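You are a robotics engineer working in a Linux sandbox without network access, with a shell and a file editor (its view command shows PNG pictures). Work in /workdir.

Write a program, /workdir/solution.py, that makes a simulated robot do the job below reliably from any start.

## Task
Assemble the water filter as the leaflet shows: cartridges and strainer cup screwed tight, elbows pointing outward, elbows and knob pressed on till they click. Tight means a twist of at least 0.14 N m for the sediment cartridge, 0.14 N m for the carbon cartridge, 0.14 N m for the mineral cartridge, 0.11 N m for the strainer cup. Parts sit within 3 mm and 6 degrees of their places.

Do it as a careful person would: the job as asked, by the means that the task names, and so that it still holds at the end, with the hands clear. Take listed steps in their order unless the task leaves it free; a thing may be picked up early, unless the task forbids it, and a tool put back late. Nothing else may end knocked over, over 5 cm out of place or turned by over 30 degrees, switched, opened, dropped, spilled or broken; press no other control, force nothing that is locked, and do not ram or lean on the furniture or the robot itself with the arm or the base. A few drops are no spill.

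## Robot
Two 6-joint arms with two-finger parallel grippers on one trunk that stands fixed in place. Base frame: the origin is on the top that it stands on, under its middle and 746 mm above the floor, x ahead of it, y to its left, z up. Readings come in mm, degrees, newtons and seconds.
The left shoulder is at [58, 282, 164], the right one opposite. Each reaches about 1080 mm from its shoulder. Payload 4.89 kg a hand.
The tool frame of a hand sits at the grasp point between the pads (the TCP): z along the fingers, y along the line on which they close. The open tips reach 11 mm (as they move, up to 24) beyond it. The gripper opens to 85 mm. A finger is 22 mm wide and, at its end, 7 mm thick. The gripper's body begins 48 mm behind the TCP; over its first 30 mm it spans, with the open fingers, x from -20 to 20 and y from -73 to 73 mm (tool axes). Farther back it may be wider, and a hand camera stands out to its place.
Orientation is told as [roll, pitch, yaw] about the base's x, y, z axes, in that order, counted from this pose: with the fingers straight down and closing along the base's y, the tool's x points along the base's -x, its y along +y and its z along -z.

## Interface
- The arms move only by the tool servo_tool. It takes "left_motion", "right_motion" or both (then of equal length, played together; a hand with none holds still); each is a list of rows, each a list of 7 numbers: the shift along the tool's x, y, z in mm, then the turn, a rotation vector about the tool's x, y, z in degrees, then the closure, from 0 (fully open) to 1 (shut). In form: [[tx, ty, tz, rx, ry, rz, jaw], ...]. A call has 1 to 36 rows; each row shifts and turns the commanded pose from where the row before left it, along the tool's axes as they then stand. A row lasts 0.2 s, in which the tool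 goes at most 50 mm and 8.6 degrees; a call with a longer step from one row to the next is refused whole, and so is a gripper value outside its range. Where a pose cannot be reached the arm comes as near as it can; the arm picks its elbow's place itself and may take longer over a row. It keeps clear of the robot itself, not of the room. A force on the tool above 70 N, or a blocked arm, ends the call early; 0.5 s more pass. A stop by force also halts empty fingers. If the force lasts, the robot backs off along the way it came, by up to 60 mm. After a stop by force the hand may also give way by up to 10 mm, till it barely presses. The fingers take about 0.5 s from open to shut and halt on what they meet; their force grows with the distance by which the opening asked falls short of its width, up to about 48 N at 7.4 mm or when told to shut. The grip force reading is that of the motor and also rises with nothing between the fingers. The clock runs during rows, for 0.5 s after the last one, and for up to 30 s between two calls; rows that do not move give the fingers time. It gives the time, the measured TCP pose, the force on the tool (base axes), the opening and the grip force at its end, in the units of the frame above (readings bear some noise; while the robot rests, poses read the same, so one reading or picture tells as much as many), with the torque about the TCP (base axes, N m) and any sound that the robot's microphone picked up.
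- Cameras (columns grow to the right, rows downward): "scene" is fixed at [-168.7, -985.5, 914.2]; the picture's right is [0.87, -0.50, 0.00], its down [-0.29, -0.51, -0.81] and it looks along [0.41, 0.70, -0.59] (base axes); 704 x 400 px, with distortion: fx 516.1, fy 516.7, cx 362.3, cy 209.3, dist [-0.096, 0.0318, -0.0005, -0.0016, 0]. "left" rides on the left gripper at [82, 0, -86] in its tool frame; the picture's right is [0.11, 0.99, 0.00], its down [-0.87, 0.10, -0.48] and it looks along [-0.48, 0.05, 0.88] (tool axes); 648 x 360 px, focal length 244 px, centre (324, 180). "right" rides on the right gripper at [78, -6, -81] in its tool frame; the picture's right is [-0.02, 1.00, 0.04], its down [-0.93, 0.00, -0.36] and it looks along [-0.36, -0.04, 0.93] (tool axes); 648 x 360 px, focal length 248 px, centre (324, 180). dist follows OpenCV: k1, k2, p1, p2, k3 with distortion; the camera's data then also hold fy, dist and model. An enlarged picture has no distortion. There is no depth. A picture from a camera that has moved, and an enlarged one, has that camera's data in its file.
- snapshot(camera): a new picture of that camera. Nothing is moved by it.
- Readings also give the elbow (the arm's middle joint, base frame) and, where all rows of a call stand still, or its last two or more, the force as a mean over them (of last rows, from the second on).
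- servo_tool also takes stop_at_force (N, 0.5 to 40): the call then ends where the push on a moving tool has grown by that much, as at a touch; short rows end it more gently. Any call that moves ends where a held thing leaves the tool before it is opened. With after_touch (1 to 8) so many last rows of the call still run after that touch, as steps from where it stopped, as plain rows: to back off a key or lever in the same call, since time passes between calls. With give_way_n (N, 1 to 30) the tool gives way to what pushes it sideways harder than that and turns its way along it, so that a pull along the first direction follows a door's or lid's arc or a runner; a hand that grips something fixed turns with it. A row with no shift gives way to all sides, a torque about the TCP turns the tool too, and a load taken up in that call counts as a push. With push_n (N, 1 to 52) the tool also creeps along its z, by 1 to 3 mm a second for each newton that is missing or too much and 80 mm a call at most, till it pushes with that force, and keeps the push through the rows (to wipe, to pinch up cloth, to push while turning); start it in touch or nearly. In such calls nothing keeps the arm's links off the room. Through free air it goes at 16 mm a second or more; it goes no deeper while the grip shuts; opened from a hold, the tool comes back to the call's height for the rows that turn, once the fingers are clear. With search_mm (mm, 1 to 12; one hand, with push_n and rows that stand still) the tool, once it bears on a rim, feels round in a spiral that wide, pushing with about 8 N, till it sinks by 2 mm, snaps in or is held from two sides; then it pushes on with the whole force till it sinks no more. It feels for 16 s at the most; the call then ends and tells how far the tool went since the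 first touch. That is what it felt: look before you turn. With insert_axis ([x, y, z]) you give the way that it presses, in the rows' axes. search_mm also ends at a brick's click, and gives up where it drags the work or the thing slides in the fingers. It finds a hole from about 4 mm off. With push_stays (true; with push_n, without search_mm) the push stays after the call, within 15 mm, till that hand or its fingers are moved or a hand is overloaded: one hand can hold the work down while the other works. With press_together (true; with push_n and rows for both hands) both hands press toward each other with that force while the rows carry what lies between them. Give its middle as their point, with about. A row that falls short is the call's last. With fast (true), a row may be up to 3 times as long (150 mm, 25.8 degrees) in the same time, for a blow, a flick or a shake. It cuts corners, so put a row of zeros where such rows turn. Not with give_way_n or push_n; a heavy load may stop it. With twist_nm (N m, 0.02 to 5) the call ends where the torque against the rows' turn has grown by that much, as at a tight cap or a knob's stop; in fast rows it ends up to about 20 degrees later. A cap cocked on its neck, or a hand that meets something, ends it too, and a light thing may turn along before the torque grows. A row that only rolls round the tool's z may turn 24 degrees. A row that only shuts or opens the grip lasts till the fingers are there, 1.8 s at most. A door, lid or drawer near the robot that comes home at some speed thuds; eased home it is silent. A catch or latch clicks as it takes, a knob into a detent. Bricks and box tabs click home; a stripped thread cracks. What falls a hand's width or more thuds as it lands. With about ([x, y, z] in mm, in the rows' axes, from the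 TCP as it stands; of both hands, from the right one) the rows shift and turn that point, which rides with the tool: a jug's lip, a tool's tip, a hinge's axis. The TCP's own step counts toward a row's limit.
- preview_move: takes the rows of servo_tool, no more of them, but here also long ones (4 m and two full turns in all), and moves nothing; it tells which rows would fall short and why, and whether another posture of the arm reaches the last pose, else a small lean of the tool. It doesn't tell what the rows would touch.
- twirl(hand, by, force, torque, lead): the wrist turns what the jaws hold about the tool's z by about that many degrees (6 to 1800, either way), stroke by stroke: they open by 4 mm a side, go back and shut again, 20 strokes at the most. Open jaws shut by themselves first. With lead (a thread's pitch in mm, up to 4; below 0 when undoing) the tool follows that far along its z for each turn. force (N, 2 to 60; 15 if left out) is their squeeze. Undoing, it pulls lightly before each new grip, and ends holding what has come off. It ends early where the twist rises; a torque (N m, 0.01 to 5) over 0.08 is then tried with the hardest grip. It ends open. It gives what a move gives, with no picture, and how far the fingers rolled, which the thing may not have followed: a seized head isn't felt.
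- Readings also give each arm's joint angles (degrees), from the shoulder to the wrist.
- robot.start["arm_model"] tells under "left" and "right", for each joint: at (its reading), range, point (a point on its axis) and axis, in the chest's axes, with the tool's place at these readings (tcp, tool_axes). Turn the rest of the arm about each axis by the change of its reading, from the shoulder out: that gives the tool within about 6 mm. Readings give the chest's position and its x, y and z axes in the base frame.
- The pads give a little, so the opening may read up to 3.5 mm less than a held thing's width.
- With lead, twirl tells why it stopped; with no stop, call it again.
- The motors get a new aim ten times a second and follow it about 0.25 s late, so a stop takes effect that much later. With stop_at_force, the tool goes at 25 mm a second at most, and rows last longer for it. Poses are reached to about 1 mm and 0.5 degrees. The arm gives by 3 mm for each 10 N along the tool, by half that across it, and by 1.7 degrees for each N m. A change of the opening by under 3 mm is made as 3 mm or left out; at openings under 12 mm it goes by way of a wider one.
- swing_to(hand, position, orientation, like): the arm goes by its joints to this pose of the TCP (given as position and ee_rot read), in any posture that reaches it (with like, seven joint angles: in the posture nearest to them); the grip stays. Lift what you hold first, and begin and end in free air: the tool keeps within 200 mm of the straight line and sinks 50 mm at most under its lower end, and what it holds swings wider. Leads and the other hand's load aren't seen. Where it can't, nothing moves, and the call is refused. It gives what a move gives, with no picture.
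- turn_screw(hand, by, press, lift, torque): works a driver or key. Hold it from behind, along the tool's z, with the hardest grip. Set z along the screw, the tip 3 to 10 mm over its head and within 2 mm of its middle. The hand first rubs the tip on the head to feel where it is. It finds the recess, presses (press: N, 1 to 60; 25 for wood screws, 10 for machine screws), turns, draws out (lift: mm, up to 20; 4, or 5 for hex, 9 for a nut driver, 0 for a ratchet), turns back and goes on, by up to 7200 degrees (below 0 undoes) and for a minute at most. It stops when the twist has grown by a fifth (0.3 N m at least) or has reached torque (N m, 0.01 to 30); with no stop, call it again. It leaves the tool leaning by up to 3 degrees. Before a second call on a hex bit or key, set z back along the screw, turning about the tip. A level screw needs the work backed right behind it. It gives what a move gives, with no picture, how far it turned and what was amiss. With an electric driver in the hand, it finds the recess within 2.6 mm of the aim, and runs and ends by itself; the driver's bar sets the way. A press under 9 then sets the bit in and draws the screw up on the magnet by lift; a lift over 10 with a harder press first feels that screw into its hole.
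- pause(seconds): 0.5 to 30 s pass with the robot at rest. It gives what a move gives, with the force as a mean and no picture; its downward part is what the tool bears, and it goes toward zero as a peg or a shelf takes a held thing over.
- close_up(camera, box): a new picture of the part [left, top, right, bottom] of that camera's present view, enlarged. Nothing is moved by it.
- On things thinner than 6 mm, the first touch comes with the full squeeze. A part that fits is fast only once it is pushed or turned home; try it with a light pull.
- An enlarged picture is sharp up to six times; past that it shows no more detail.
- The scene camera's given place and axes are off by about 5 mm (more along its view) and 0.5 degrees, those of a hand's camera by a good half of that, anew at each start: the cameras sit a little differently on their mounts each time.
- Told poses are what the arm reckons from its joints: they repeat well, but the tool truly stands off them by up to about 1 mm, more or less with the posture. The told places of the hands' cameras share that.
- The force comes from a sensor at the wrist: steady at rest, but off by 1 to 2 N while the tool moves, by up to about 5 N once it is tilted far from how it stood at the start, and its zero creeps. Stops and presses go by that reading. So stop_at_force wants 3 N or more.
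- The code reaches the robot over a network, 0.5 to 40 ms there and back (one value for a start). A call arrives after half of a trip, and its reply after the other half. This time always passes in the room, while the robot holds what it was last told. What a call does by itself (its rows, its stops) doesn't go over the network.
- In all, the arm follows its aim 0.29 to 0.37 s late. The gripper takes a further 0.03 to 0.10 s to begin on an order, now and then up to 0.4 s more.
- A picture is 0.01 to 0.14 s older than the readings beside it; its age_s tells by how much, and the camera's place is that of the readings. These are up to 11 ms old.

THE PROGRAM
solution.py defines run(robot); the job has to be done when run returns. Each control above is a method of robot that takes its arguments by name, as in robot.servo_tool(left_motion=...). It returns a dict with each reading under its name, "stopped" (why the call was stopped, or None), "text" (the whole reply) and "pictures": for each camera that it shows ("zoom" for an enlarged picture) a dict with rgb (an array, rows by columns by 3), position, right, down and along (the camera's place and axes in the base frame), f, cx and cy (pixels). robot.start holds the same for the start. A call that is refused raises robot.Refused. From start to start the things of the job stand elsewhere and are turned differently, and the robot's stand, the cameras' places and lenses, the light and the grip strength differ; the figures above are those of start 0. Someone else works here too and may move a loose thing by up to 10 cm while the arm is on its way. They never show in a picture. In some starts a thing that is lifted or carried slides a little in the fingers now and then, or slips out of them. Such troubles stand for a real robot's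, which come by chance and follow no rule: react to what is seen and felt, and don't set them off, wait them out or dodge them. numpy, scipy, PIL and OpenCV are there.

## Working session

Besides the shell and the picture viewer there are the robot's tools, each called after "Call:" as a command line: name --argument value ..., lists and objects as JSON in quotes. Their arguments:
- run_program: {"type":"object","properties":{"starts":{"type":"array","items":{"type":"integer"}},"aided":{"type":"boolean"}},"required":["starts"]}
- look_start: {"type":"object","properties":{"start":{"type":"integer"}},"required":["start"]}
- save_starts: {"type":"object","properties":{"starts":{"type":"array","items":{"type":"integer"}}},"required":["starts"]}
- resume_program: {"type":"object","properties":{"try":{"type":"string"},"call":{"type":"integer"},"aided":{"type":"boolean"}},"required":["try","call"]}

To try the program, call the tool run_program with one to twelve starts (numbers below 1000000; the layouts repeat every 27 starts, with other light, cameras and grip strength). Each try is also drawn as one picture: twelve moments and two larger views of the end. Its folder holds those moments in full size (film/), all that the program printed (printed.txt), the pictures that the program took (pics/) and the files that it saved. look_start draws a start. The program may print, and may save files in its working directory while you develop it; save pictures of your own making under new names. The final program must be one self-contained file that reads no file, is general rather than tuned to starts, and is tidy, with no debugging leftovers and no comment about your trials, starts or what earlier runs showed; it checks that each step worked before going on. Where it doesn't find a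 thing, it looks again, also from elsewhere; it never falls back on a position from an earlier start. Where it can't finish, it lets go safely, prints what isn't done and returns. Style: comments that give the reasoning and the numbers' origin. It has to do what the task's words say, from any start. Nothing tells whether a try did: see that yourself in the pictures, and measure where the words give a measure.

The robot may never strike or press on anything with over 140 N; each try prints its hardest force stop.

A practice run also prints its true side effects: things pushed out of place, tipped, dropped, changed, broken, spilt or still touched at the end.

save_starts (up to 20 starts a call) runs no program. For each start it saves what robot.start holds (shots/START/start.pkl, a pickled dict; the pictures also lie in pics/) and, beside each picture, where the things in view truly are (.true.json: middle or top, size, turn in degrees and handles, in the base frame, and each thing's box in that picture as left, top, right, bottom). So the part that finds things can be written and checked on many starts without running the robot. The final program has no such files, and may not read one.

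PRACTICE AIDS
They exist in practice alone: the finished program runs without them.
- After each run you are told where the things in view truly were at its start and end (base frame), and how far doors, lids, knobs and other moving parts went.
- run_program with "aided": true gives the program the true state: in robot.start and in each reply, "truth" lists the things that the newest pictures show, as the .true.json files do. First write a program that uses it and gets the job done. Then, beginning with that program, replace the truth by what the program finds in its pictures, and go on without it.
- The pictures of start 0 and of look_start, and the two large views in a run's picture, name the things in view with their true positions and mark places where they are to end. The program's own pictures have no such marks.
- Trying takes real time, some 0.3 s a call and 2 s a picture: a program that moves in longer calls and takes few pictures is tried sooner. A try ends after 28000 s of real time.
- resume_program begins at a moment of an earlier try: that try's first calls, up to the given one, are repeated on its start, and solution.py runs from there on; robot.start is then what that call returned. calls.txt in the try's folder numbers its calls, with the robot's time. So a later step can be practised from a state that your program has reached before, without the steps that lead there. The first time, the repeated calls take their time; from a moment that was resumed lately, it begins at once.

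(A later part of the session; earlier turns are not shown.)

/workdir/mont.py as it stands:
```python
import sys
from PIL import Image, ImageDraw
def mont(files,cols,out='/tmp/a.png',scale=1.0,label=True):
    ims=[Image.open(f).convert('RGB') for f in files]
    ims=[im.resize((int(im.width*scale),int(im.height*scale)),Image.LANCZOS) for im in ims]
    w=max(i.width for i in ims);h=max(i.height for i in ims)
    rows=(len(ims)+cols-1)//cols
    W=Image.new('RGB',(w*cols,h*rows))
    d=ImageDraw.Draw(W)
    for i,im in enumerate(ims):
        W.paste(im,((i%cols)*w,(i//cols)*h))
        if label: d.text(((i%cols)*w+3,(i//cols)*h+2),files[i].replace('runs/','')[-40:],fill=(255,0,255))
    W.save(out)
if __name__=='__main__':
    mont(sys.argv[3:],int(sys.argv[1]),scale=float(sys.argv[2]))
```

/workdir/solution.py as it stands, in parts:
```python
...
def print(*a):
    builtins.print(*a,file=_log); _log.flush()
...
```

Call:
run_program --starts '[7]' --aided true

```text
start 7: the program ran to its end; ended at 157 s after 73 calls; force stops 0; side effects: none; picture: runs/007_start7/film.png
truly, at the start (base frame, mm): filter manifold middle [288.0, 72.0, 18.0], turned 75.0 degrees; mesh strainer middle [383.0, -122.0, 18.0], turned 168.0 degrees; sediment cartridge middle [395.0, 320.0, 59.0], turned 76.0 degrees; carbon cartridge middle [309.0, 317.0, 59.0], turned -7.0 degrees; mineral cartridge middle [262.0, 275.0, 27.0], turned 79.0 degrees; strainer cup middle [322.0, -172.0, 19.0], turned 72.0 degrees; red elbow middle [368.0, -229.0, 12.0], turned 78.0 degrees; blue elbow middle [395.0, -181.0, 12.0], turned 173.0 degrees; flow knob middle [263.0, -234.0, 15.0], turned 57.0 degrees; water filter leaflet middle [590.0, 53.0, 125.0], turned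 -95.0 degrees; fittings board middle [329.0, -177.0, 1.0], turned -93.0 degrees
truly, at the end (base frame, mm): filter manifold middle [293.0, 70.0, 18.0], turned 69.0 degrees; mesh strainer middle [271.0, 35.0, 35.0], turned -32.0 degrees; sediment cartridge middle [236.0, 2.0, 89.0], turned 10.0 degrees; carbon cartridge middle [309.0, 317.0, 59.0], turned -7.0 degrees; mineral cartridge middle [262.0, 275.0, 26.0], turned 79.0 degrees; strainer cup middle [322.0, -172.0, 19.0], turned 76.0 degrees; red elbow middle [368.0, -229.0, 12.0], turned 78.0 degrees; blue elbow middle [395.0, -181.0, 12.0], turned 173.0 degrees; flow knob middle [310.0, 138.0, 45.0], turned -52.0 degrees; water filter leaflet middle [590.0, 53.0, 125.0], turned -95.0 degrees; cartridge board middle [309.0, 317.0, 1.0], turned -88.0 degrees; fittings board middle [329.0, -177.0, 1.0], turned -93.0 degrees
```

```bash
cd /workdir; d=$(ls -d runs/* | tail -1); grep -v '^go.*None$' $d/log.txt | cut -c1-600
```

```text
grip left 42 49.7 53.7 [-1.8, 0.4, 2.8]
grip t 10.6 [395.9, 319.5, 102.9] [0.0, 0.0, 0.0] F [-1.8, 0.4, 2.8] M [-0.06, -0.12, -0.01] w 49.7 53.7 | None [] [([288.0, 72.0, 18.0], 75.0, 0), ([395.0, 320.0, 59.0], 77.0, 0)]
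lift t 12.1 [393.8, 320.0, 239.4] [0.0, 0.1, 0.0] F [-0.1, 0.5, -2.4] M [-0.05, 0.01, -0.01] w 49.7 54.3 | None [] [([288.0, 72.0, 18.0], 75.0, 0), ([393.0, 320.0, 196.0], 77.0, 0)]
above t 16.5 [240.6, -2.2, 146.8] [0.0, 0.0, 0.0] F [-0.2, -0.2, -2.3] M [0.02, -0.03, 0.01] w 49.7 54.4 | None [] [([288.0, 72.0, 18.0], 75.0, 0), ([239.0, -2.0, 103.0], 77.0, 0)]
go left [239.9  -2.  124.8] err [-0.2 -0.2 16.5] 0.22 F [-1.8, -1.6, -5.2] w 49.7 stopped in row 7 (left hand): the force on the tool changed by as much as was asked; the commanded pose now lies on the row's line, as far along as the tool got
touch t 18.5 [239.7, -2.2, 141.3] [-0.1, -0.2, 0.0] F [-1.8, -1.6, -5.2] M [-0.07, -0.3, 0.01] w 49.7 54.1 | stopped in row 7 (left hand): the force on the tool changed by as much as was asked; the commanded pose now lies on the row's line, as far along as the tool got ["stopped in row 7 (left hand): the force on the tool changed by as much as was asked; the commanded pose now lies on the row's line, as far along as the tool got"] [([289.0, 71.0, 18.0], 75.0, 0), ([239.0, -3.0, 98.0], 77.0, 0)]
search t 35.8 [242.0, -3.7, 141.9] [0.6, -0.8, 2.0] F [2.8, 4.0, 3.7] M [0.35, -0.31, -0.03] w 49.7 53.6 | None ['the left tool went since the first touch: [1.8, -1.1, 0.5]'] [([289.0, 71.0, 18.0], 75.0, 0), ([240.0, -3.0, 98.0], 79.0, 2)]
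twirl t 78.7 [237.4, -4.3, 133.9] [-0.1, 0.0, -178.1] F [0.3, 0.5, -0.7] M [-0.07, 0.04, 0.0] w 73.5 0.1 | None ['fingers rolled: 720.0', 'strokes: 5'] [([288.0, 71.0, 18.0], 76.0, 0), ([238.0, -3.0, 90.0], 79.0, 0)]
twirl t 102.9 [237.1, -2.5, 134.0] [-0.4, 0.7, -79.4] F [-0.8, 0.7, -1.0] M [-0.08, -0.11, 0.0] w 73.1 0.0 | the twist at the wrist rose to the torque asked for ['fingers rolled: 62.0', 'strokes: 3', 'stopped: the twist at the wrist rose to the torque asked for'] [([293.0, 70.0, 18.0], 69.0, 0), ([236.0, 2.0, 89.0], 10.0, 0)]
grip left 70 70.0 0.0 [-0.6, 0.9, -0.7]
off t 105.2 [239.6, -1.5, 229.1] [-0.4, 0.6, -79.4] F [-0.2, 0.8, -1.4] M [-0.09, -0.03, 0.0] w 70.0 0.0 | None [] [([293.0, 70.0, 18.0], 69.0, 0), ([236.0, 2.0, 89.0], 10.0, 0)]
grip right 40 39.5 0.1 [0.4, 0.3, -0.4]
grip right 12 14.3 17.2 [0.3, 0.2, -0.4]
grip t 114.1 [383.7, -121.7, 44.4] [0.0, -0.3, 0.0] F [0.3, 0.2, -0.4] M [-0.05, 0.03, -0.02] w 14.3 17.2 | None [] [([293.0, 70.0, 18.0], 69.0, 0), ([383.0, -121.0, 18.0], 168.0, 0)]
above t 123.2 [323.5, 23.8, 84.9] [-0.1, 0.0, 165.2] F [-0.1, 0.4, -0.4] M [-0.06, 0.0, -0.02] w 14.3 17.7 | None [] [([293.0, 70.0, 18.0], 69.0, 0), ([326.0, 24.0, 59.0], -27.0, 0)]
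go right [322.8  23.6  61.6] err [ 0.7  0.3 20.6] 0.1 F [0.0, 0.4, 0.3] w 14.3 stopped in row 5 (right hand): the force on the tool changed by as much as was asked; the commanded pose now lies on the row's line, as far along as the tool got
touch t 124.7 [323.5, 23.9, 82.2] [-0.1, -0.1, 165.2] F [0.0, 0.4, 0.3] M [-0.04, 0.04, -0.02] w 14.3 17.4 | stopped in row 5 (right hand): the force on the tool changed by as much as was asked; the commanded pose now lies on the row's line, as far along as the tool got ["stopped in row 5 (right hand): the force on the tool changed by as much as was asked; the commanded pose now lies on the row's line, as far along as the tool got"] [([293.0, 70.0, 18.0], 69.0, 0), ([326.0, 24.0, 56.0], -27.0, 0)]
grip right 30 29.7 0.1 [-0.1, 0.3, 0.1]
off t 127.4 [321.9, 23.1, 226.7] [-0.1, 0.0, 165.1] F [0.0, 0.1, -0.1] M [-0.03, 0.01, -0.03] w 29.7 0.0 | None [] [([293.0, 70.0, 18.0], 69.0, 0), ([271.0, 35.0, 35.0], -32.0, 90)]
grip right 55 54.9 0.0 [0.4, 0.2, 0.1]
grip right 0 30.8 56.0 [0.0, 0.3, 0.1]
grip t 135.1 [262.8, -234.1, 35.6] [-0.3, 0.3, 89.8] F [0.0, 0.3, 0.1] M [-0.04, 0.0, -0.02] w 30.8 56.0 | None [] [([293.0, 70.0, 18.0], 69.0, 0), ([264.0, -234.0, 15.0], 57.0, 0)]
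above t 141.9 [342.3, 96.7, 79.9] [0.3, 0.2, 165.0] F [0.2, 0.3, -0.5] M [-0.04, 0.02, -0.02] w 30.8 55.7 | None [] [([293.0, 70.0, 18.0], 69.0, 0), ([342.0, 97.0, 58.0], 131.0, 0)]
go right [342.4  96.5  57.8] err [-0.2  0.3 20.4] 0.1 F [0.1, 0.1, 0.1] w 30.8 stopped in row 5 (right hand): the force on the tool changed by as much as was asked; the commanded pose now lies on the row's line, as far along as the tool got
touch t 143.4 [342.2, 96.8, 78.2] [0.3, 0.1, 165.0] F [0.1, 0.1, 0.1] M [-0.02, 0.0, -0.01] w 30.8 56.3 | stopped in row 5 (right hand): the force on the tool changed by as much as was asked; the commanded pose now lies on the row's line, as far along as the tool got ["stopped in row 5 (right hand): the force on the tool changed by as much as was asked; the commanded pose now lies on the row's line, as far along as the tool got"] [([293.0, 70.0, 18.0], 69.0, 0), ([342.0, 97.0, 56.0], 131.0, 0)]
push t 144.7 [342.1, 96.8, 78.2] [0.3, 0.2, 165.0] F [-0.8, -0.5, 4.8] M [-0.12, 0.03, -0.02] w 30.8 55.9 | None [] [([293.0, 70.0, 18.0], 69.0, 0), ([342.0, 98.0, 56.0], 131.0, 0)]
push t 145.9 [342.1, 96.9, 78.1] [0.4, 0.2, 165.0] F [-1.9, -1.9, 9.4] M [-0.13, 0.01, -0.03] w 30.8 55.4 | None [] [([293.0, 70.0, 18.0], 69.0, 0), ([342.0, 98.0, 56.0], 131.0, 0)]
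push t 147.2 [342.1, 96.9, 78.1] [0.4, 0.3, 165.0] F [-2.9, -2.8, 14.5] M [-0.2, 0.02, -0.04] w 30.8 56.1 | None [] [([293.0, 70.0, 18.0], 69.0, 0), ([342.0, 98.0, 56.0], 131.0, 0)]
push t 148.5 [342.1, 97.0, 78.1] [0.5, 0.3, 165.0] F [-3.7, -3.8, 19.2] M [-0.27, 0.02, -0.05] w 30.8 56.1 | None [] [([293.0, 70.0, 18.0], 69.0, 0), ([342.0, 98.0, 56.0], 131.0, 0)]
push t 149.8 [342.1, 97.1, 78.1] [0.5, 0.4, 165.0] F [-4.6, -4.7, 24.2] M [-0.34, 0.02, -0.05] w 30.8 55.2 | None [] [([293.0, 70.0, 18.0], 69.0, 0), ([342.0, 98.0, 56.0], 131.0, 1)]
push t 151.1 [342.2, 97.0, 78.1] [0.3, 0.3, 165.0] F [-6.1, -3.2, 28.5] M [-0.29, 0.07, -0.05] w 30.8 55.9 | None [] [([293.0, 70.0, 18.0], 69.0, 0), ([342.0, 98.0, 56.0], 131.0, 0)]
push t 152.3 [342.1, 97.2, 78.0] [0.6, 0.5, 165.0] F [-6.4, -6.3, 33.4] M [-0.47, 0.04, -0.06] w 30.8 55.6 | None [] [([293.0, 70.0, 18.0], 69.0, 0), ([342.0, 98.0, 56.0], 131.0, 1)]
push t 153.6 [342.1, 97.3, 77.8] [0.4, 0.4, 165.0] F [-7.5, -4.8, 37.4] M [-0.39, 0.14, -0.04] w 30.8 56.2 | None [] [([293.0, 70.0, 18.0], 69.0, 0), ([342.0, 98.0, 56.0], 131.0, 1)]
grip right 50 50.4 0.0 [-0.2, 0.2, 0.0]
off t 156.8 [343.1, 95.0, 214.0] [0.0, 0.2, 165.0] F [-0.1, 0.3, -0.4] M [-0.04, 0.0, -0.03] w 50.4 0.0 | None [] [([293.0, 70.0, 18.0], 69.0, 0), ([310.0, 138.0, 45.0], -52.0, 180)]
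```

```bash
cd /workdir && df -h . | tail -1
cat > src/a_head.py <<'E'
"""Assembles the water filter in the order of its leaflet."""
import math

import cv2
import numpy as np
from scipy.spatial.transform import Rotation

E
cat > src/b_geom.py <<'E'

# ---------------------------------------------------------------------------
# Poses (4 x 4 matrices in the base frame; mm and degrees throughout)
# ---------------------------------------------------------------------------

X, Y, Z = np.eye(3)
DOWN = np.diag([-1.0, 1.0, -1.0])  # the tool's axes when its orientation reads zero


def unit(v):
    return v / np.maximum(np.linalg.norm(v, axis=-1, keepdims=True), 1e-9)


def rot(axis, degrees):
    return cv2.Rodrigues(unit(np.asarray(axis, float)) * math.radians(degrees))[0]


def pose(turn=np.eye(3), place=(0, 0, 0)):
    frame = np.eye(4)
    frame[:3, :3], frame[:3, 3] = turn, place
    return frame


def inverse(frame):
    return pose(frame[:3, :3].T, -frame[:3, :3].T @ frame[:3, 3])


def carry(frame, points):
    """Points given in a frame, told in the frame's parent."""
    return np.asarray(points, float) @ frame[:3, :3].T + frame[:3, 3]


def shifted(frame, by):
    return pose(frame[:3, :3], frame[:3, 3] + by)


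def turned(frame, turn, about):
    return pose(turn @ frame[:3, :3], about + turn @ (frame[:3, 3] - about))


def turn_vector(turn):
    return Rotation.from_matrix(turn).as_rotvec(degrees=True)


def angle_between(a, b):
    return math.degrees(math.acos(np.clip(unit(a) @ unit(b), -1, 1)))


def turn_onto(a, b):
    """The smallest turn that takes direction a to direction b."""
    return rot(np.cross(a, b), angle_between(a, b))


def heading(v):
    return math.degrees(math.atan2(v[1], v[0]))


def wrapped(degrees):
    return (degrees + 180) % 360 - 180


def lattice(*axes):
    return np.stack(np.meshgrid(*axes, indexing="ij"), -1).reshape(-1, len(axes)).astype(float)


def spaced(low, high, step):
    """Even steps from low to high, both included, none longer than step."""
    return np.linspace(low, high, math.ceil(np.linalg.norm(np.subtract(high, low)) / step) + 1)

E
cat > src/c_kin.py <<'E'

# ---------------------------------------------------------------------------
# The arms: joints, and the room that links and gripper take
# ---------------------------------------------------------------------------

HANDS = ("left", "right")
OTHER = {"left": "right", "right": "left"}
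SIDE = {"left": 1, "right": -1}
MIRROR = {hand: np.diag([1.0, SIDE[hand], 1.0]) for hand in HANDS}

# The left arm, as robot.start["arm_model"] describes it; the right one is its mirror image.
ARM_ROOT = np.array([60.0, 420.0, 164.0])
UPPER_ARM, FOREARM, WRIST_LINK, TOOL_LENGTH = 425.0, 392.0, 100.0, 242.0
UPPER_ARM_ASIDE, FOREARM_ASIDE, WRIST_ASIDE = 138.0, 7.0, 134.0
# The model's ranges less a reserve. The fifth joint stays off 0 and 180, where the wrist locks.
JOINT_LOW = np.array([-120.0, -70.0, 12.0, -60.0, 22.0, -172.0])
JOINT_HIGH = np.array([120.0, 105.0, 160.0, 265.0, 158.0, 172.0])


def arm_frames(joints):
    """Of the left arm: its plane's axes, the elbow and wrist in them, and the wrist's axes."""
    lean, bend = np.radians([joints[1], joints[1] + joints[2]])
    plane = rot(Z, -joints[0])
    elbow = UPPER_ARM * np.array([math.sin(lean), 0, math.cos(lean)])
    wrist = elbow + FOREARM * np.array([math.sin(bend), 0, math.cos(bend)])
    return plane, elbow, wrist, plane @ rot(Y, joints[1] + joints[2] - joints[3])


def tool_pose(hand, joints):
    plane, _, wrist, axes = arm_frames(joints)
    turn = axes @ rot(X, joints[4] - 90) @ rot(Z, joints[5]) @ DOWN
    place = (ARM_ROOT + plane @ (wrist - WRIST_ASIDE * Y) + WRIST_LINK * axes[:, 0]
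             + TOOL_LENGTH * turn[:, 2])
    return pose(MIRROR[hand] @ turn @ MIRROR[hand], MIRROR[hand] @ place)


def joints_for(hand, tool):
    """The joint angles for a tool pose, elbow up and wrist unflipped; None if out of reach."""
    turn = MIRROR[hand] @ tool[:3, :3] @ MIRROR[hand]
    centre = MIRROR[hand] @ tool[:3, 3] - TOOL_LENGTH * turn[:, 2] - ARM_ROOT
    ahead_squared = centre[0] ** 2 + centre[1] ** 2 - WRIST_ASIDE ** 2
    if ahead_squared < 100.0 ** 2:  # nearer to its own axis the first joint would whip round
        return None
    ahead = math.sqrt(ahead_squared)
    swivel = heading(centre) + heading([ahead, WRIST_ASIDE])
    rest = rot(Z, -swivel) @ turn @ DOWN
    pitch = math.atan2(rest[0, 2], rest[2, 2])
    out, up = ahead - WRIST_LINK * math.cos(pitch), centre[2] + WRIST_LINK * math.sin(pitch)
    cosine = (out ** 2 + up ** 2 - UPPER_ARM ** 2 - FOREARM ** 2) / (2 * UPPER_ARM * FOREARM)
    if abs(cosine) > 1:
        return None
    bend = math.acos(cosine)
    lean = math.atan2(out, up) - math.atan2(FOREARM * math.sin(bend), UPPER_ARM + FOREARM * cosine)
    joints = np.degrees([math.radians(wrapped(-swivel)), lean, bend, lean + bend - pitch,
                         math.acos(np.clip(rest[1, 2], -1, 1)), math.atan2(rest[1, 0], rest[1, 1])])
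    return joints if np.all((joints >= JOINT_LOW) & (joints <= JOINT_HIGH)) else None


def tip_reach(opening):
    """How far the fingertips stand beyond the TCP. They swing on links of 57 mm; this gives
    the data sheet's 11 mm when open and 24 mm when shut."""
    return math.sqrt(57.15 ** 2 - (opening / 2 - 5.5) ** 2) - 32.6


def gripper_boxes(opening, lens):
    """The gripper as boxes (low corner, high corner, safety margin) in the tool's axes, pads
    first. Sizes are the data sheet's or were read off pictures of one hand by the other."""
    tip, half = tip_reach(opening), opening / 2
    finger = [((-11, half, tip - 38), (11, half + 7, tip), 0),  # pad
              ((-11, half + 7, tip - 38), (11, half + 13, tip - 6), 0),  # its backing
              ((-16, half, tip - 55), (16, half + 31, tip - 38), 2),  # knuckle
              ((-18, 0, -66), (18, max(half + 31, half / 2 + 50), min(tip - 55, -40)), 2),  # links
              ((-20, 0, -96), (20, 63 + half / 6, -66), 2)]  # cranks
    boxes = []
    for low, high, margin in finger:
        boxes.append((np.array(low, float), np.array(high, float), margin))
        boxes.append((np.array([low[0], -high[1], low[2]], float),
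                      np.array([high[0], -low[1], high[2]], float), margin))
    boxes.append((np.array([-54.0, -16, -122]), np.array([-20.0, 16, -84]), 3))  # plug housing
    boxes.append((lens + [-40, -15, -38], lens + [17, 15, 3], 6))  # camera and bracket
    return boxes

E
cat > exp/collect.py <<'E'
import pickle,time
PARK=np.array([0,-30,78,48,90,0.])
class Bot:
    def __init__(s,robot):
        s.robot=robot;s.r=dict(robot.start);s.meta=[]
        s.mount={h:inverse(s.T(h))@s.camT(s.r['pictures'][h]) for h in HANDS}; s.f={h:s.r['pictures'][h]['f'] for h in HANDS}
    def camT(s,p): return pose(np.c_[p['right'],p['down'],p['along']],p['position'])
    def T(s,h): return pose(Rotation.from_euler('xyz',s.r[h+'_ee_rot'],degrees=True).as_matrix()@DOWN,s.r[h+'_position'])
    def q(s,h): return np.delete(s.r[h+'_joint angles'],2)
    def goq(s,h,q1):
        q0=joints_for(h,s.T(h)); n=2
        while True:
            P=[tool_pose(h,q0+(q1-q0)*t) for t in np.linspace(0,1,n+1)]
            D=[inverse(a)@b for a,b in zip(P,P[1:])]
            rows=[[*d[:3,3],*turn_vector(d[:3,:3]),0] for d in D]
            if max(np.linalg.norm(r[:3]) for r in rows)<46 and max(np.linalg.norm(r[3:6]) for r in rows)<8.2: break
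            n+=1
        rows=np.array(rows+[[0]*7]*4).tolist()
        for i in range(0,len(rows),36): s.r.update(s.robot.servo_tool(**{h+'_motion':rows[i:i+36]}))
        e=np.linalg.norm(s.T(h)[:3,3]-P[-1][:3,3])
        print(h,'err',round(e,1),np.round(s.q(h)-q1,1),s.r['stopped'],file=LOG)
    def view(s,h,eye,target,yaw):
        d=unit(np.array(target,float)-eye); M=s.mount[h]
        ray=M[:3,:3]@unit(np.array([0,-.21,1]))
        for dy in (0,15,-15,30,-30,60,-60):
            R=rot(Z,yaw+dy)@DOWN; R=turn_onto(R@ray,d)@R
            q=joints_for(h,pose(R,eye-R@M[:3,3]))
            if q is not None: return s.goq(h,q)
        print('no view',h,eye,file=LOG)
    def shoot(s,h,pts,mmpp,tag):
        C=s.T(h)@s.mount[h]; q=carry(inverse(C),pts); uv=q[:,:2]/q[:,2:]*s.f[h]+[324,180]
        lo=np.maximum(uv.min(0),0);hi=np.minimum(uv.max(0),[648,360])
        zoom=np.clip(q[:,2].mean()/s.f[h]/mmpp,1,6)
        n=np.ceil((hi-lo)/(np.array([648,360])/zoom)).astype(int); sz=(hi-lo)/n
        for i in range(n[0]):
            for j in range(n[1]):
                a=lo+sz*[i,j]; box=[*np.maximum(a-1,0),*np.minimum(a+sz+1,[648,360])]
                p=s.robot.close_up(camera=h,box=[float(x) for x in box])['pictures']['zoom']
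                s.meta.append(dict({k:v for k,v in p.items() if k!='rgb'},tag=tag,hand=h,tool=s.T(h),q=s.q(h),qo=s.q(OTHER[h]),w=s.r[h+'_gripper_width'],box=box,pts=np.array(pts)))
def run(robot):
    global LOG; LOG=open('log.txt','w'); t0=time.time()
    b=Bot(robot); truth={t['name']:t for t in robot.start['truth']}
    for h in HANDS:
        T=b.T(h);T[2,3]=380; b.goq(h,joints_for(h,T))
    b.goq('right',PARK)
    m=np.array(truth['filter manifold']['centre']);m[2]=0
    for h in HANDS:
        sg=SIDE[h]
        b.view(h,np.array([330,40,520.]),[330,40,0],-90*sg)
        b.shoot(h,lattice([0,720],[-260,340],[0]),1.2,'over')
        truth.update({t['name']:t for t in robot.snapshot(camera=h)['truth']})
        M=pose(rot(Z,truth['filter manifold']['yaw']),m); mp=carry(M,lattice([-145,145],[-80,80],[30]))
        for k,(e,yaw) in enumerate([([0,0,300],-90),([0,150,300],-20),([-110,0,300],10),([60,0,330],90)]):
            b.view(h,m+MIRROR[h]@np.array(e,float),m+30*Z,yaw*sg); b.shoot(h,mp,9,'cal%d'%k)
        c=np.array([300,m[1]+sg*225,0]); reg=c+lattice([-290,270] if sg>0 else [-200,260],[-200,200],[0])
        for k,(e,yaw) in enumerate([([30,0,480],80),([170,60,450],80),([40,-210,430],80)]):
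            b.view(h,c+MIRROR[h]@np.array(e,float),c,yaw*sg); b.shoot(h,reg,1.0 if sg>0 else 0.6,'scan%d'%k); b.shoot(h,mp,9,'cal%d'%(k+4))
            truth.update({t['name']:t for t in robot.snapshot(camera=h)['truth']})
        if h=='left': b.goq(h,PARK)
    pickle.dump(dict(meta=b.meta,truth=truth,mount=b.mount),open('meta.pkl','wb'))
    print('real',time.time()-t0,file=LOG);LOG.close()
E
cat src/a_head.py src/b_geom.py src/c_kin.py exp/collect.py > solution.py; python3 -c "
from solution import *
q=np.array([22.4,4.9,96.6,78.2,80.6,20.6]);T=tool_pose('left',q);print(T[:3,3],Rotation.from_matrix(T[:3,:3]@DOWN).as_euler('xyz',degrees=True),joints_for('left',T))
import pickle,glob
for f in sorted(glob.glob('runs/006_start7/*.pkl'))[::4]:
    p=pickle.load(open(f,'rb'));print(np.round(tool_pose('right',np.delete(p['qR'],2))[:3,3]-p['R'][:3,3],1),p['qR'],joints_for('right',p['R']))
"
```

```text
/dev/vda        252G  1.5G   80G   2% /
[380.18771653 100.34156682 250.46047145] [-0.07874301 25.02619343  0.12479018] [22.4  4.9 96.6 78.2 80.6 20.6]
[0.1 0.1 0.2] [-23.5, -16.9, 0.0, 137.4, 112.1, 71.8, -114.8] [ -23.50863971  -16.83604043  137.35631996  112.00554953   71.83312775
 -114.82529864]
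[ 0.4 -0.4  0. ] [12.1, 10.6, 0.0, 108.1, 94.4, 85.0, 10.9] [ 12.15069812  10.58475182 108.12516     94.3925357   84.97605875
  10.96761292]
[-0.2  0.   0.2] [15.4, 2.5, 0.0, 116.1, 94.2, 83.7, 13.9] [ 15.39507965   2.56192526 116.06620508  94.17665973  83.70388269
  13.98483526]
[ 0.3 -0.2 -0.1] [-18.4, 3.5, 0.0, 102.7, 15.7, 43.4, -90.8] [-18.34887693   3.53630051 102.68209112  15.63680326  43.45314323
 -90.82221316]
[ 0.3 -0.2 -0.2] [-18.4, 3.5, 0.0, 102.7, 15.7, 43.4, -90.8] [-18.34887693   3.53244283 102.67099584  15.62185031  43.45314323
 -90.82221316]
[0.1 0.1 0.2] [-23.5, -16.9, 0.0, 137.4, 112.1, 71.8, -114.8] [ -23.50863971  -16.83604043  137.35631996  112.00554953   71.83312775
 -114.82529864]
```

Call:
run_program --starts '[0,1,17]' --aided true

```text
start 0: the program ran to its end; ended at 61 s after 74 calls; force stops 0; side effects: none; picture: runs/008_start0/film.png
truly, at the start (base frame, mm): filter manifold middle [309.0, -2.0, 20.0], turned -70.0 degrees; mesh strainer middle [475.0, -176.0, 11.0], turned 179.0 degrees; sediment cartridge middle [324.0, 240.0, 28.0], turned 23.0 degrees; carbon cartridge middle [422.0, 214.0, 28.0], turned -57.0 degrees; mineral cartridge middle [220.0, 213.0, 61.0], turned -12.0 degrees; strainer cup middle [299.0, -188.0, 21.0], turned 100.0 degrees; red elbow middle [465.0, -276.0, 5.0], turned -78.0 degrees; blue elbow middle [396.0, -221.0, 14.0], turned 94.0 degrees; flow knob middle [247.0, -242.0, 17.0], turned 75.0 degrees; water filter leaflet middle [591.0, 4.0, 127.0], turned -86.0 degrees; cartridge board middle [305.0, 219.0, 3.0], turned -86.0 degrees
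truly, at the end (base frame, mm): filter manifold middle [309.0, -2.0, 20.0], turned -70.0 degrees; mesh strainer middle [475.0, -176.0, 11.0], turned 179.0 degrees; sediment cartridge middle [324.0, 240.0, 28.0], turned 23.0 degrees; carbon cartridge middle [422.0, 214.0, 28.0], turned -57.0 degrees; mineral cartridge middle [220.0, 213.0, 61.0], turned -12.0 degrees; strainer cup middle [299.0, -188.0, 21.0], turned 100.0 degrees; red elbow middle [465.0, -276.0, 5.0], turned -78.0 degrees; blue elbow middle [396.0, -221.0, 14.0], turned 94.0 degrees; flow knob middle [247.0, -242.0, 17.0], turned 75.0 degrees; water filter leaflet middle [591.0, 4.0, 127.0], turned -86.0 degrees; fittings board middle [330.0, -255.0, 3.0], turned -86.0 degrees

start 1: the program ran to its end; ended at 59 s after 78 calls; force stops 0; side effects: none; picture: runs/008_start1/film.png
truly, at the start (base frame, mm): filter manifold middle [212.0, -68.0, 25.0], turned 178.0 degrees; mesh strainer middle [291.0, -269.0, 25.0], turned -180.0 degrees; sediment cartridge middle [228.0, 225.0, 67.0], turned 131.0 degrees; carbon cartridge middle [330.0, 246.0, 34.0], turned -116.0 degrees; mineral cartridge middle [151.0, 177.0, 33.0], turned 153.0 degrees; strainer cup middle [259.0, -217.0, 26.0], turned -165.0 degrees; red elbow middle [163.0, -205.0, 19.0], turned -153.0 degrees; blue elbow middle [363.0, -279.0, 10.0], turned 148.0 degrees; flow knob middle [160.0, -327.0, 22.0], turned 80.0 degrees; water filter leaflet middle [524.0, 0.0, 131.0], turned -96.0 degrees; fittings board middle [224.0, -255.0, 8.0], turned -84.0 degrees
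truly, at the end (base frame, mm): filter manifold middle [212.0, -68.0, 25.0], turned 178.0 degrees; mesh strainer middle [291.0, -269.0, 25.0], turned -180.0 degrees; sediment cartridge middle [228.0, 225.0, 67.0], turned 131.0 degrees; carbon cartridge middle [330.0, 246.0, 34.0], turned -116.0 degrees; mineral cartridge middle [151.0, 177.0, 33.0], turned 153.0 degrees; strainer cup middle [259.0, -217.0, 26.0], turned -165.0 degrees; red elbow middle [163.0, -205.0, 19.0], turned -153.0 degrees; blue elbow middle [363.0, -279.0, 10.0], turned 148.0 degrees; flow knob middle [160.0, -327.0, 22.0], turned 80.0 degrees; water filter leaflet middle [524.0, 0.0, 131.0], turned -96.0 degrees; fittings board middle [224.0, -255.0, 8.0], turned -84.0 degrees

start 17: the program ran to its end; ended at 57 s after 76 calls; force stops 0; side effects: none; picture: runs/008_start17/film.png
truly, at the start (base frame, mm): filter manifold middle [252.0, 28.0, 13.0], turned -180.0 degrees; mesh strainer middle [297.0, -240.0, 13.0], turned -86.0 degrees; sediment cartridge middle [309.0, 190.0, 21.0], turned 9.0 degrees; carbon cartridge middle [373.0, 360.0, 12.0], turned -88.0 degrees; mineral cartridge middle [53.0, 249.0, 12.0], turned -24.0 degrees; strainer cup middle [268.0, -120.0, 6.0], turned 76.0 degrees; red elbow middle [359.0, -227.0, 0.0], turned 126.0 degrees; blue elbow middle [358.0, -275.0, 0.0], turned -93.0 degrees; water filter leaflet middle [530.0, -38.0, 123.0], turned -98.0 degrees
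truly, at the end (base frame, mm): filter manifold middle [252.0, 28.0, 13.0], turned -180.0 degrees; mesh strainer middle [297.0, -240.0, 13.0], turned -86.0 degrees; sediment cartridge middle [309.0, 190.0, 21.0], turned 9.0 degrees; carbon cartridge middle [373.0, 360.0, 12.0], turned -88.0 degrees; mineral cartridge middle [53.0, 249.0, 12.0], turned -24.0 degrees; strainer cup middle [268.0, -120.0, 6.0], turned 76.0 degrees; red elbow middle [359.0, -227.0, 0.0], turned 126.0 degrees; blue elbow middle [358.0, -275.0, 0.0], turned -93.0 degrees; flow knob middle [119.0, -272.0, 11.0], turned -61.0 degrees; water filter leaflet middle [530.0, -38.0, 123.0], turned -98.0 degrees; fittings board middle [219.0, -223.0, -2.0], turned -96.0 degrees
```

```bash
cd /workdir; d=$(ls -d runs/* | tail -1); cat $d/log.txt; ls $d/pics | wc -l; du -sh $d
```

```text
left err 0.8 [ 0.  -0.1  0.2  0.1  0.   0. ] None
right err 0.2 [0. 0. 0. 0. 0. 0.] None
right err 178.5 [ 6.3 16.1  2.6 18.8  0.   6.3] stopped in row 7 (right hand): the arm was blocked; the commanded pose is now the measured one
left err 0.8 [-0.1 -0.1  0.1  0.1  0.  -0. ] None
left err 1.2 [ 0.1 -0.  -0.1 -0.2 -0.   0. ] None
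left err 1.1 [-0.1  0.1  0.2  0.1 -0.3 -0.2] None
left err 0.3 [ 0.1  0.1 -0.1 -0.2  0.2 -0.1] None
left err 0.4 [ 0.   0.1 -0.   0.  -0.  -0. ] None
left err 1.3 [-0.  -0.1  0.2 -0.1 -0.   0. ] None
left err 0.7 [-0.1  0.   0.   0.1 -0.1  0.1] None
left err 0.9 [-0.1 -0.1 -0.  -0.  -0.2 -0.2] None
left err 1.4 [ 0.2  0.4 -0.4 -0.3  0.   0.2] None
right err 350.5 [-45.  -30.8  23.3  -0.6  -9.5  40.4] stopped in row 3 (right hand): the arm was blocked (forearm on something outside); the commanded pose is now the measured one
right err 0.5 [-0.1  0.1 -0.1 -0.1 -0.  -0.2] None
right err 1.3 [ 0.2 -0.  -0.   0.1  0.1  0.3] None
right err 0.3 [ 0.1 -0.2  0.2  0.3  0.1  0.1] None
right err 0.4 [-0.   0.2 -0.1 -0.3 -0.   0.2] None
right err 0.4 [ 0.1  0.  -0.1  0.  -0.   0.2] None
right err 1.2 [ 0.1  0.3 -0.4 -0.2  0.2 -0. ] None
right err 0.9 [ 0.1 -0.1  0.2  0.4  0.2  0.2] None
real 48.13989877700806
118
23M	runs/008_start17
```

```bash
cd /workdir; grep -H -e stopped -e 'no view' runs/008*/log.txt; python3 mont.py 3 0.9 runs/008_start17/film/*{00,01,11}* shots/{0,2,5,14,23,25}/pics/000_scene.png; ls runs/008_start17/film
```

```text
runs/008_start0/log.txt:right err 287.6 [-4.4 28.1 -8.1 20.   0.  -4.4] stopped in row 7 (right hand): the arm was blocked; the commanded pose is now the measured one
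runs/008_start1/log.txt:right err 269.2 [-24.6 -26.1  12.6  -8.3  -1.6  20.4] stopped in row 9 (right hand): the arm was blocked (forearm on something outside); the commanded pose is now the measured one
runs/008_start17/log.txt:right err 178.5 [ 6.3 16.1  2.6 18.8  0.   6.3] stopped in row 7 (right hand): the arm was blocked; the commanded pose is now the measured one
runs/008_start17/log.txt:right err 350.5 [-45.  -30.8  23.3  -0.6  -9.5  40.4] stopped in row 3 (right hand): the arm was blocked (forearm on something outside); the commanded pose is now the measured one
00_0s.png
01_6s.png
02_12s.png
03_18s.png
04_25s.png
05_30s.png
06_30s.png
07_39s.png
08_45s.png
09_52s.png
10_57s.png
11_57s.png
```

View /tmp/a.png

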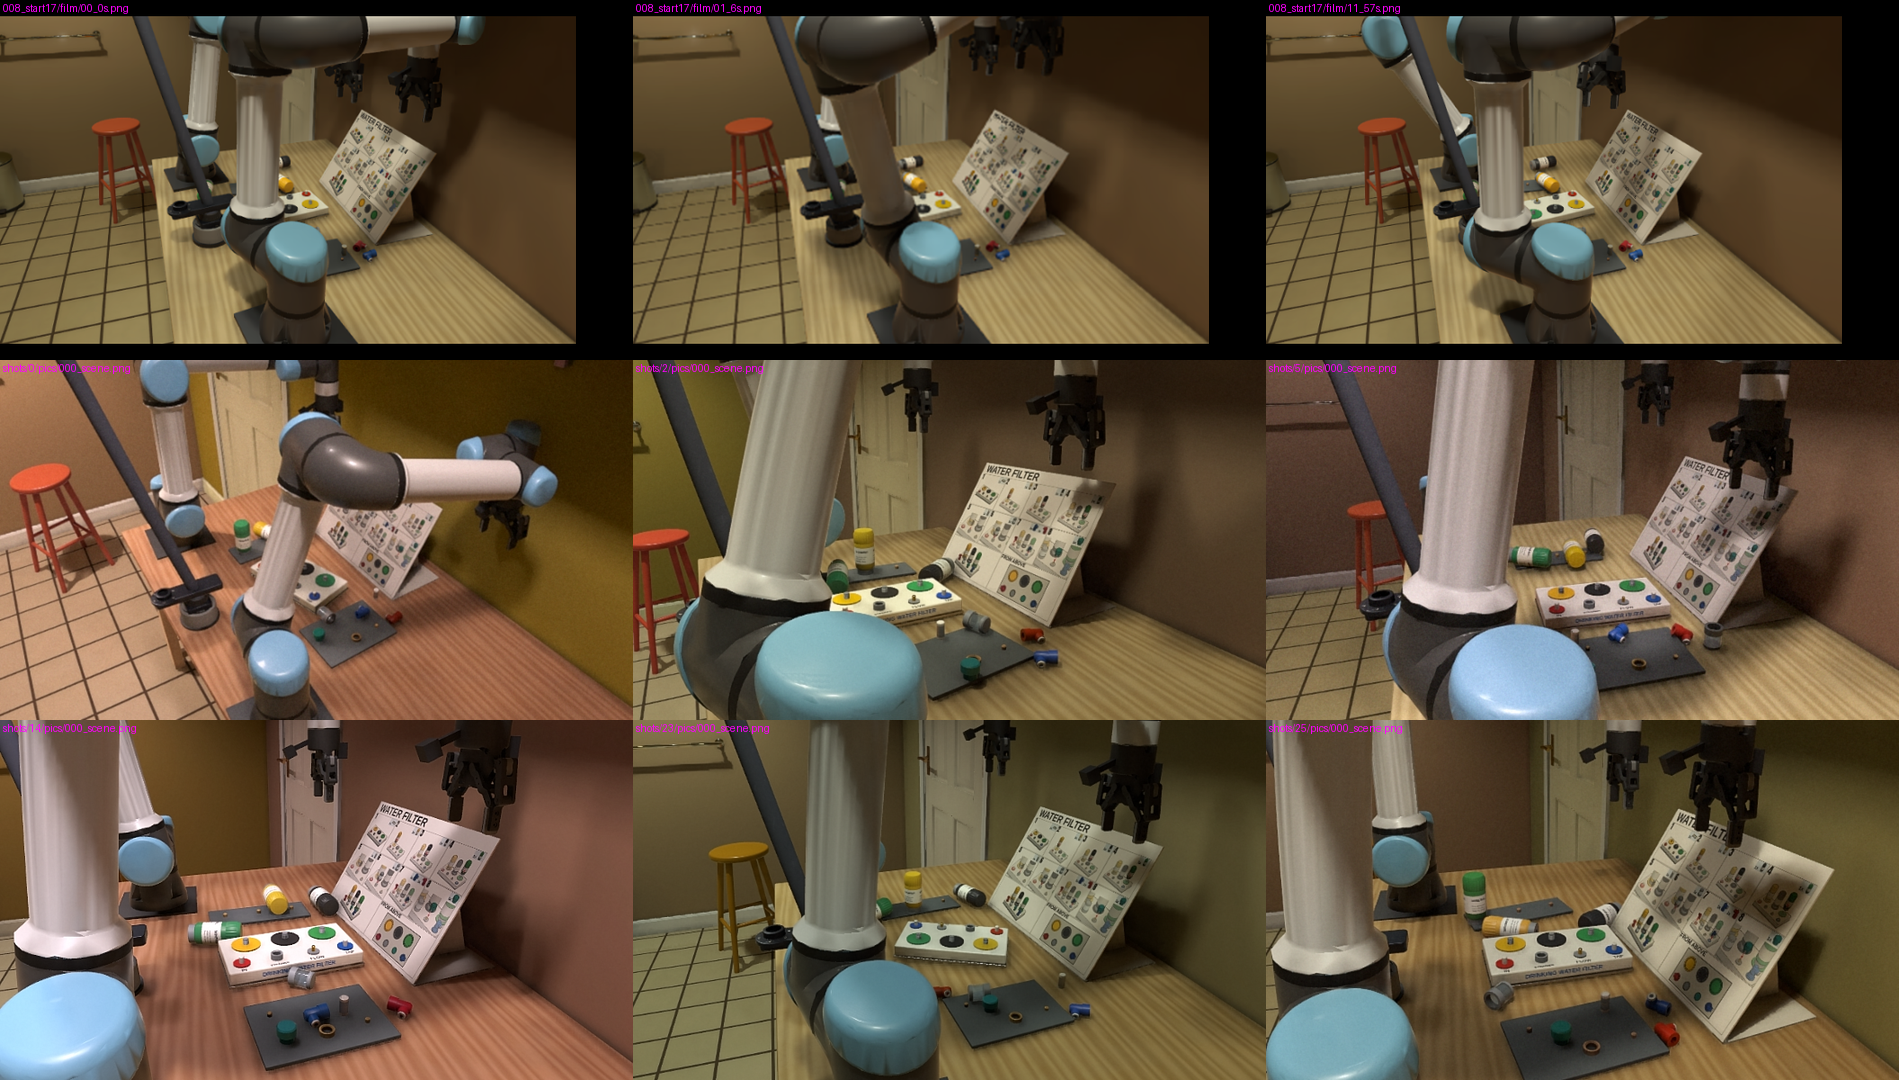

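```bash
cd /workdir; sed '/^def run/,$d' exp/collect.py > exp/bot1.py; cat > exp/e1.py <<'E'
def run(robot):
    global LOG; LOG=open('log.txt','w'); t0=time.time()
    b=Bot(robot)
    for h in HANDS:
        T=b.T(h);T[2,3]=max(T[2,3],300); b.goq(h,joints_for(h,T))
        b.goq(h,joints_for(h,pose(DOWN,[380,SIDE[h]*280,250])))
    b.goq('right',joints_for('right',pose(DOWN,[420,-330,150])))
    h='left'
    for p,R in (([420,100,380],rot(Z,-40)@rot(Y,-70)@DOWN),([330,-80,480],rot(Z,-55)@rot(Y,-70)@DOWN),([400,330,400],rot(Z,5)@rot(Y,-60)@DOWN)):
        b.goq(h,joints_for(h,pose(R,p))); robot.snapshot(camera=h)
    LOG.close()
E
cat src/a_head.py src/b_geom.py src/c_kin.py exp/bot1.py exp/e1.py > solution.py
```

```text
(no output)
```

Call:
run_program --starts '[0,17]' --aided true

```text
start 0: the program ran to its end; ended at 22 s after 11 calls; force stops 0; side effects: none; picture: runs/009_start0/film.png
truly, at the start (base frame, mm): filter manifold middle [309.0, -2.0, 20.0], turned -70.0 degrees; mesh strainer middle [475.0, -176.0, 11.0], turned 179.0 degrees; sediment cartridge middle [324.0, 240.0, 28.0], turned 23.0 degrees; carbon cartridge middle [422.0, 214.0, 28.0], turned -57.0 degrees; mineral cartridge middle [220.0, 213.0, 61.0], turned -12.0 degrees; strainer cup middle [299.0, -188.0, 21.0], turned 100.0 degrees; red elbow middle [465.0, -276.0, 5.0], turned -78.0 degrees; blue elbow middle [396.0, -221.0, 14.0], turned 94.0 degrees; flow knob middle [247.0, -242.0, 17.0], turned 75.0 degrees; water filter leaflet middle [591.0, 4.0, 127.0], turned -86.0 degrees; cartridge board middle [305.0, 219.0, 3.0], turned -86.0 degrees
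truly, at the end (base frame, mm): filter manifold middle [309.0, -2.0, 20.0], turned -70.0 degrees; mesh strainer middle [475.0, -176.0, 11.0], turned 179.0 degrees; mineral cartridge middle [220.0, 213.0, 61.0], turned -12.0 degrees; strainer cup middle [299.0, -188.0, 21.0], turned 100.0 degrees; red elbow middle [465.0, -276.0, 5.0], turned -78.0 degrees; blue elbow middle [396.0, -221.0, 14.0], turned 94.0 degrees; flow knob middle [247.0, -242.0, 17.0], turned 75.0 degrees; fittings board middle [330.0, -255.0, 3.0], turned -86.0 degrees; water filter leaflet middle [591.0, 4.0, 127.0], turned -86.0 degrees; cartridge board middle [305.0, 219.0, 3.0], turned -86.0 degrees

start 17: the program ran to its end; ended at 21 s after 11 calls; force stops 0; side effects: none; picture: runs/009_start17/film.png
truly, at the start (base frame, mm): filter manifold middle [252.0, 28.0, 13.0], turned -180.0 degrees; mesh strainer middle [297.0, -240.0, 13.0], turned -86.0 degrees; sediment cartridge middle [309.0, 190.0, 21.0], turned 9.0 degrees; carbon cartridge middle [373.0, 360.0, 12.0], turned -88.0 degrees; mineral cartridge middle [53.0, 249.0, 12.0], turned -24.0 degrees; strainer cup middle [268.0, -120.0, 6.0], turned 76.0 degrees; red elbow middle [359.0, -227.0, 0.0], turned 126.0 degrees; blue elbow middle [358.0, -275.0, 0.0], turned -93.0 degrees; water filter leaflet middle [530.0, -38.0, 123.0], turned -98.0 degrees
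truly, at the end (base frame, mm): filter manifold middle [252.0, 28.0, 13.0], turned -180.0 degrees; mesh strainer middle [297.0, -240.0, 13.0], turned -86.0 degrees; sediment cartridge middle [309.0, 190.0, 21.0], turned 9.0 degrees; carbon cartridge middle [373.0, 360.0, 12.0], turned -88.0 degrees; mineral cartridge middle [53.0, 249.0, 12.0], turned -24.0 degrees; strainer cup middle [268.0, -120.0, 6.0], turned 76.0 degrees; red elbow middle [359.0, -227.0, 0.0], turned 126.0 degrees; blue elbow middle [358.0, -275.0, 0.0], turned -93.0 degrees; fittings board middle [219.0, -223.0, -2.0], turned -96.0 degrees; water filter leaflet middle [530.0, -38.0, 123.0], turned -98.0 degrees; cartridge board middle [253.0, 232.0, -2.0], turned -101.0 degrees
```

```bash
cd /workdir; grep -H stopped runs/009*/log.txt; python3 mont.py 3 1 $(ls runs/009*/pics/*left.png | grep -v 000_)
```

```text
(no output)
```

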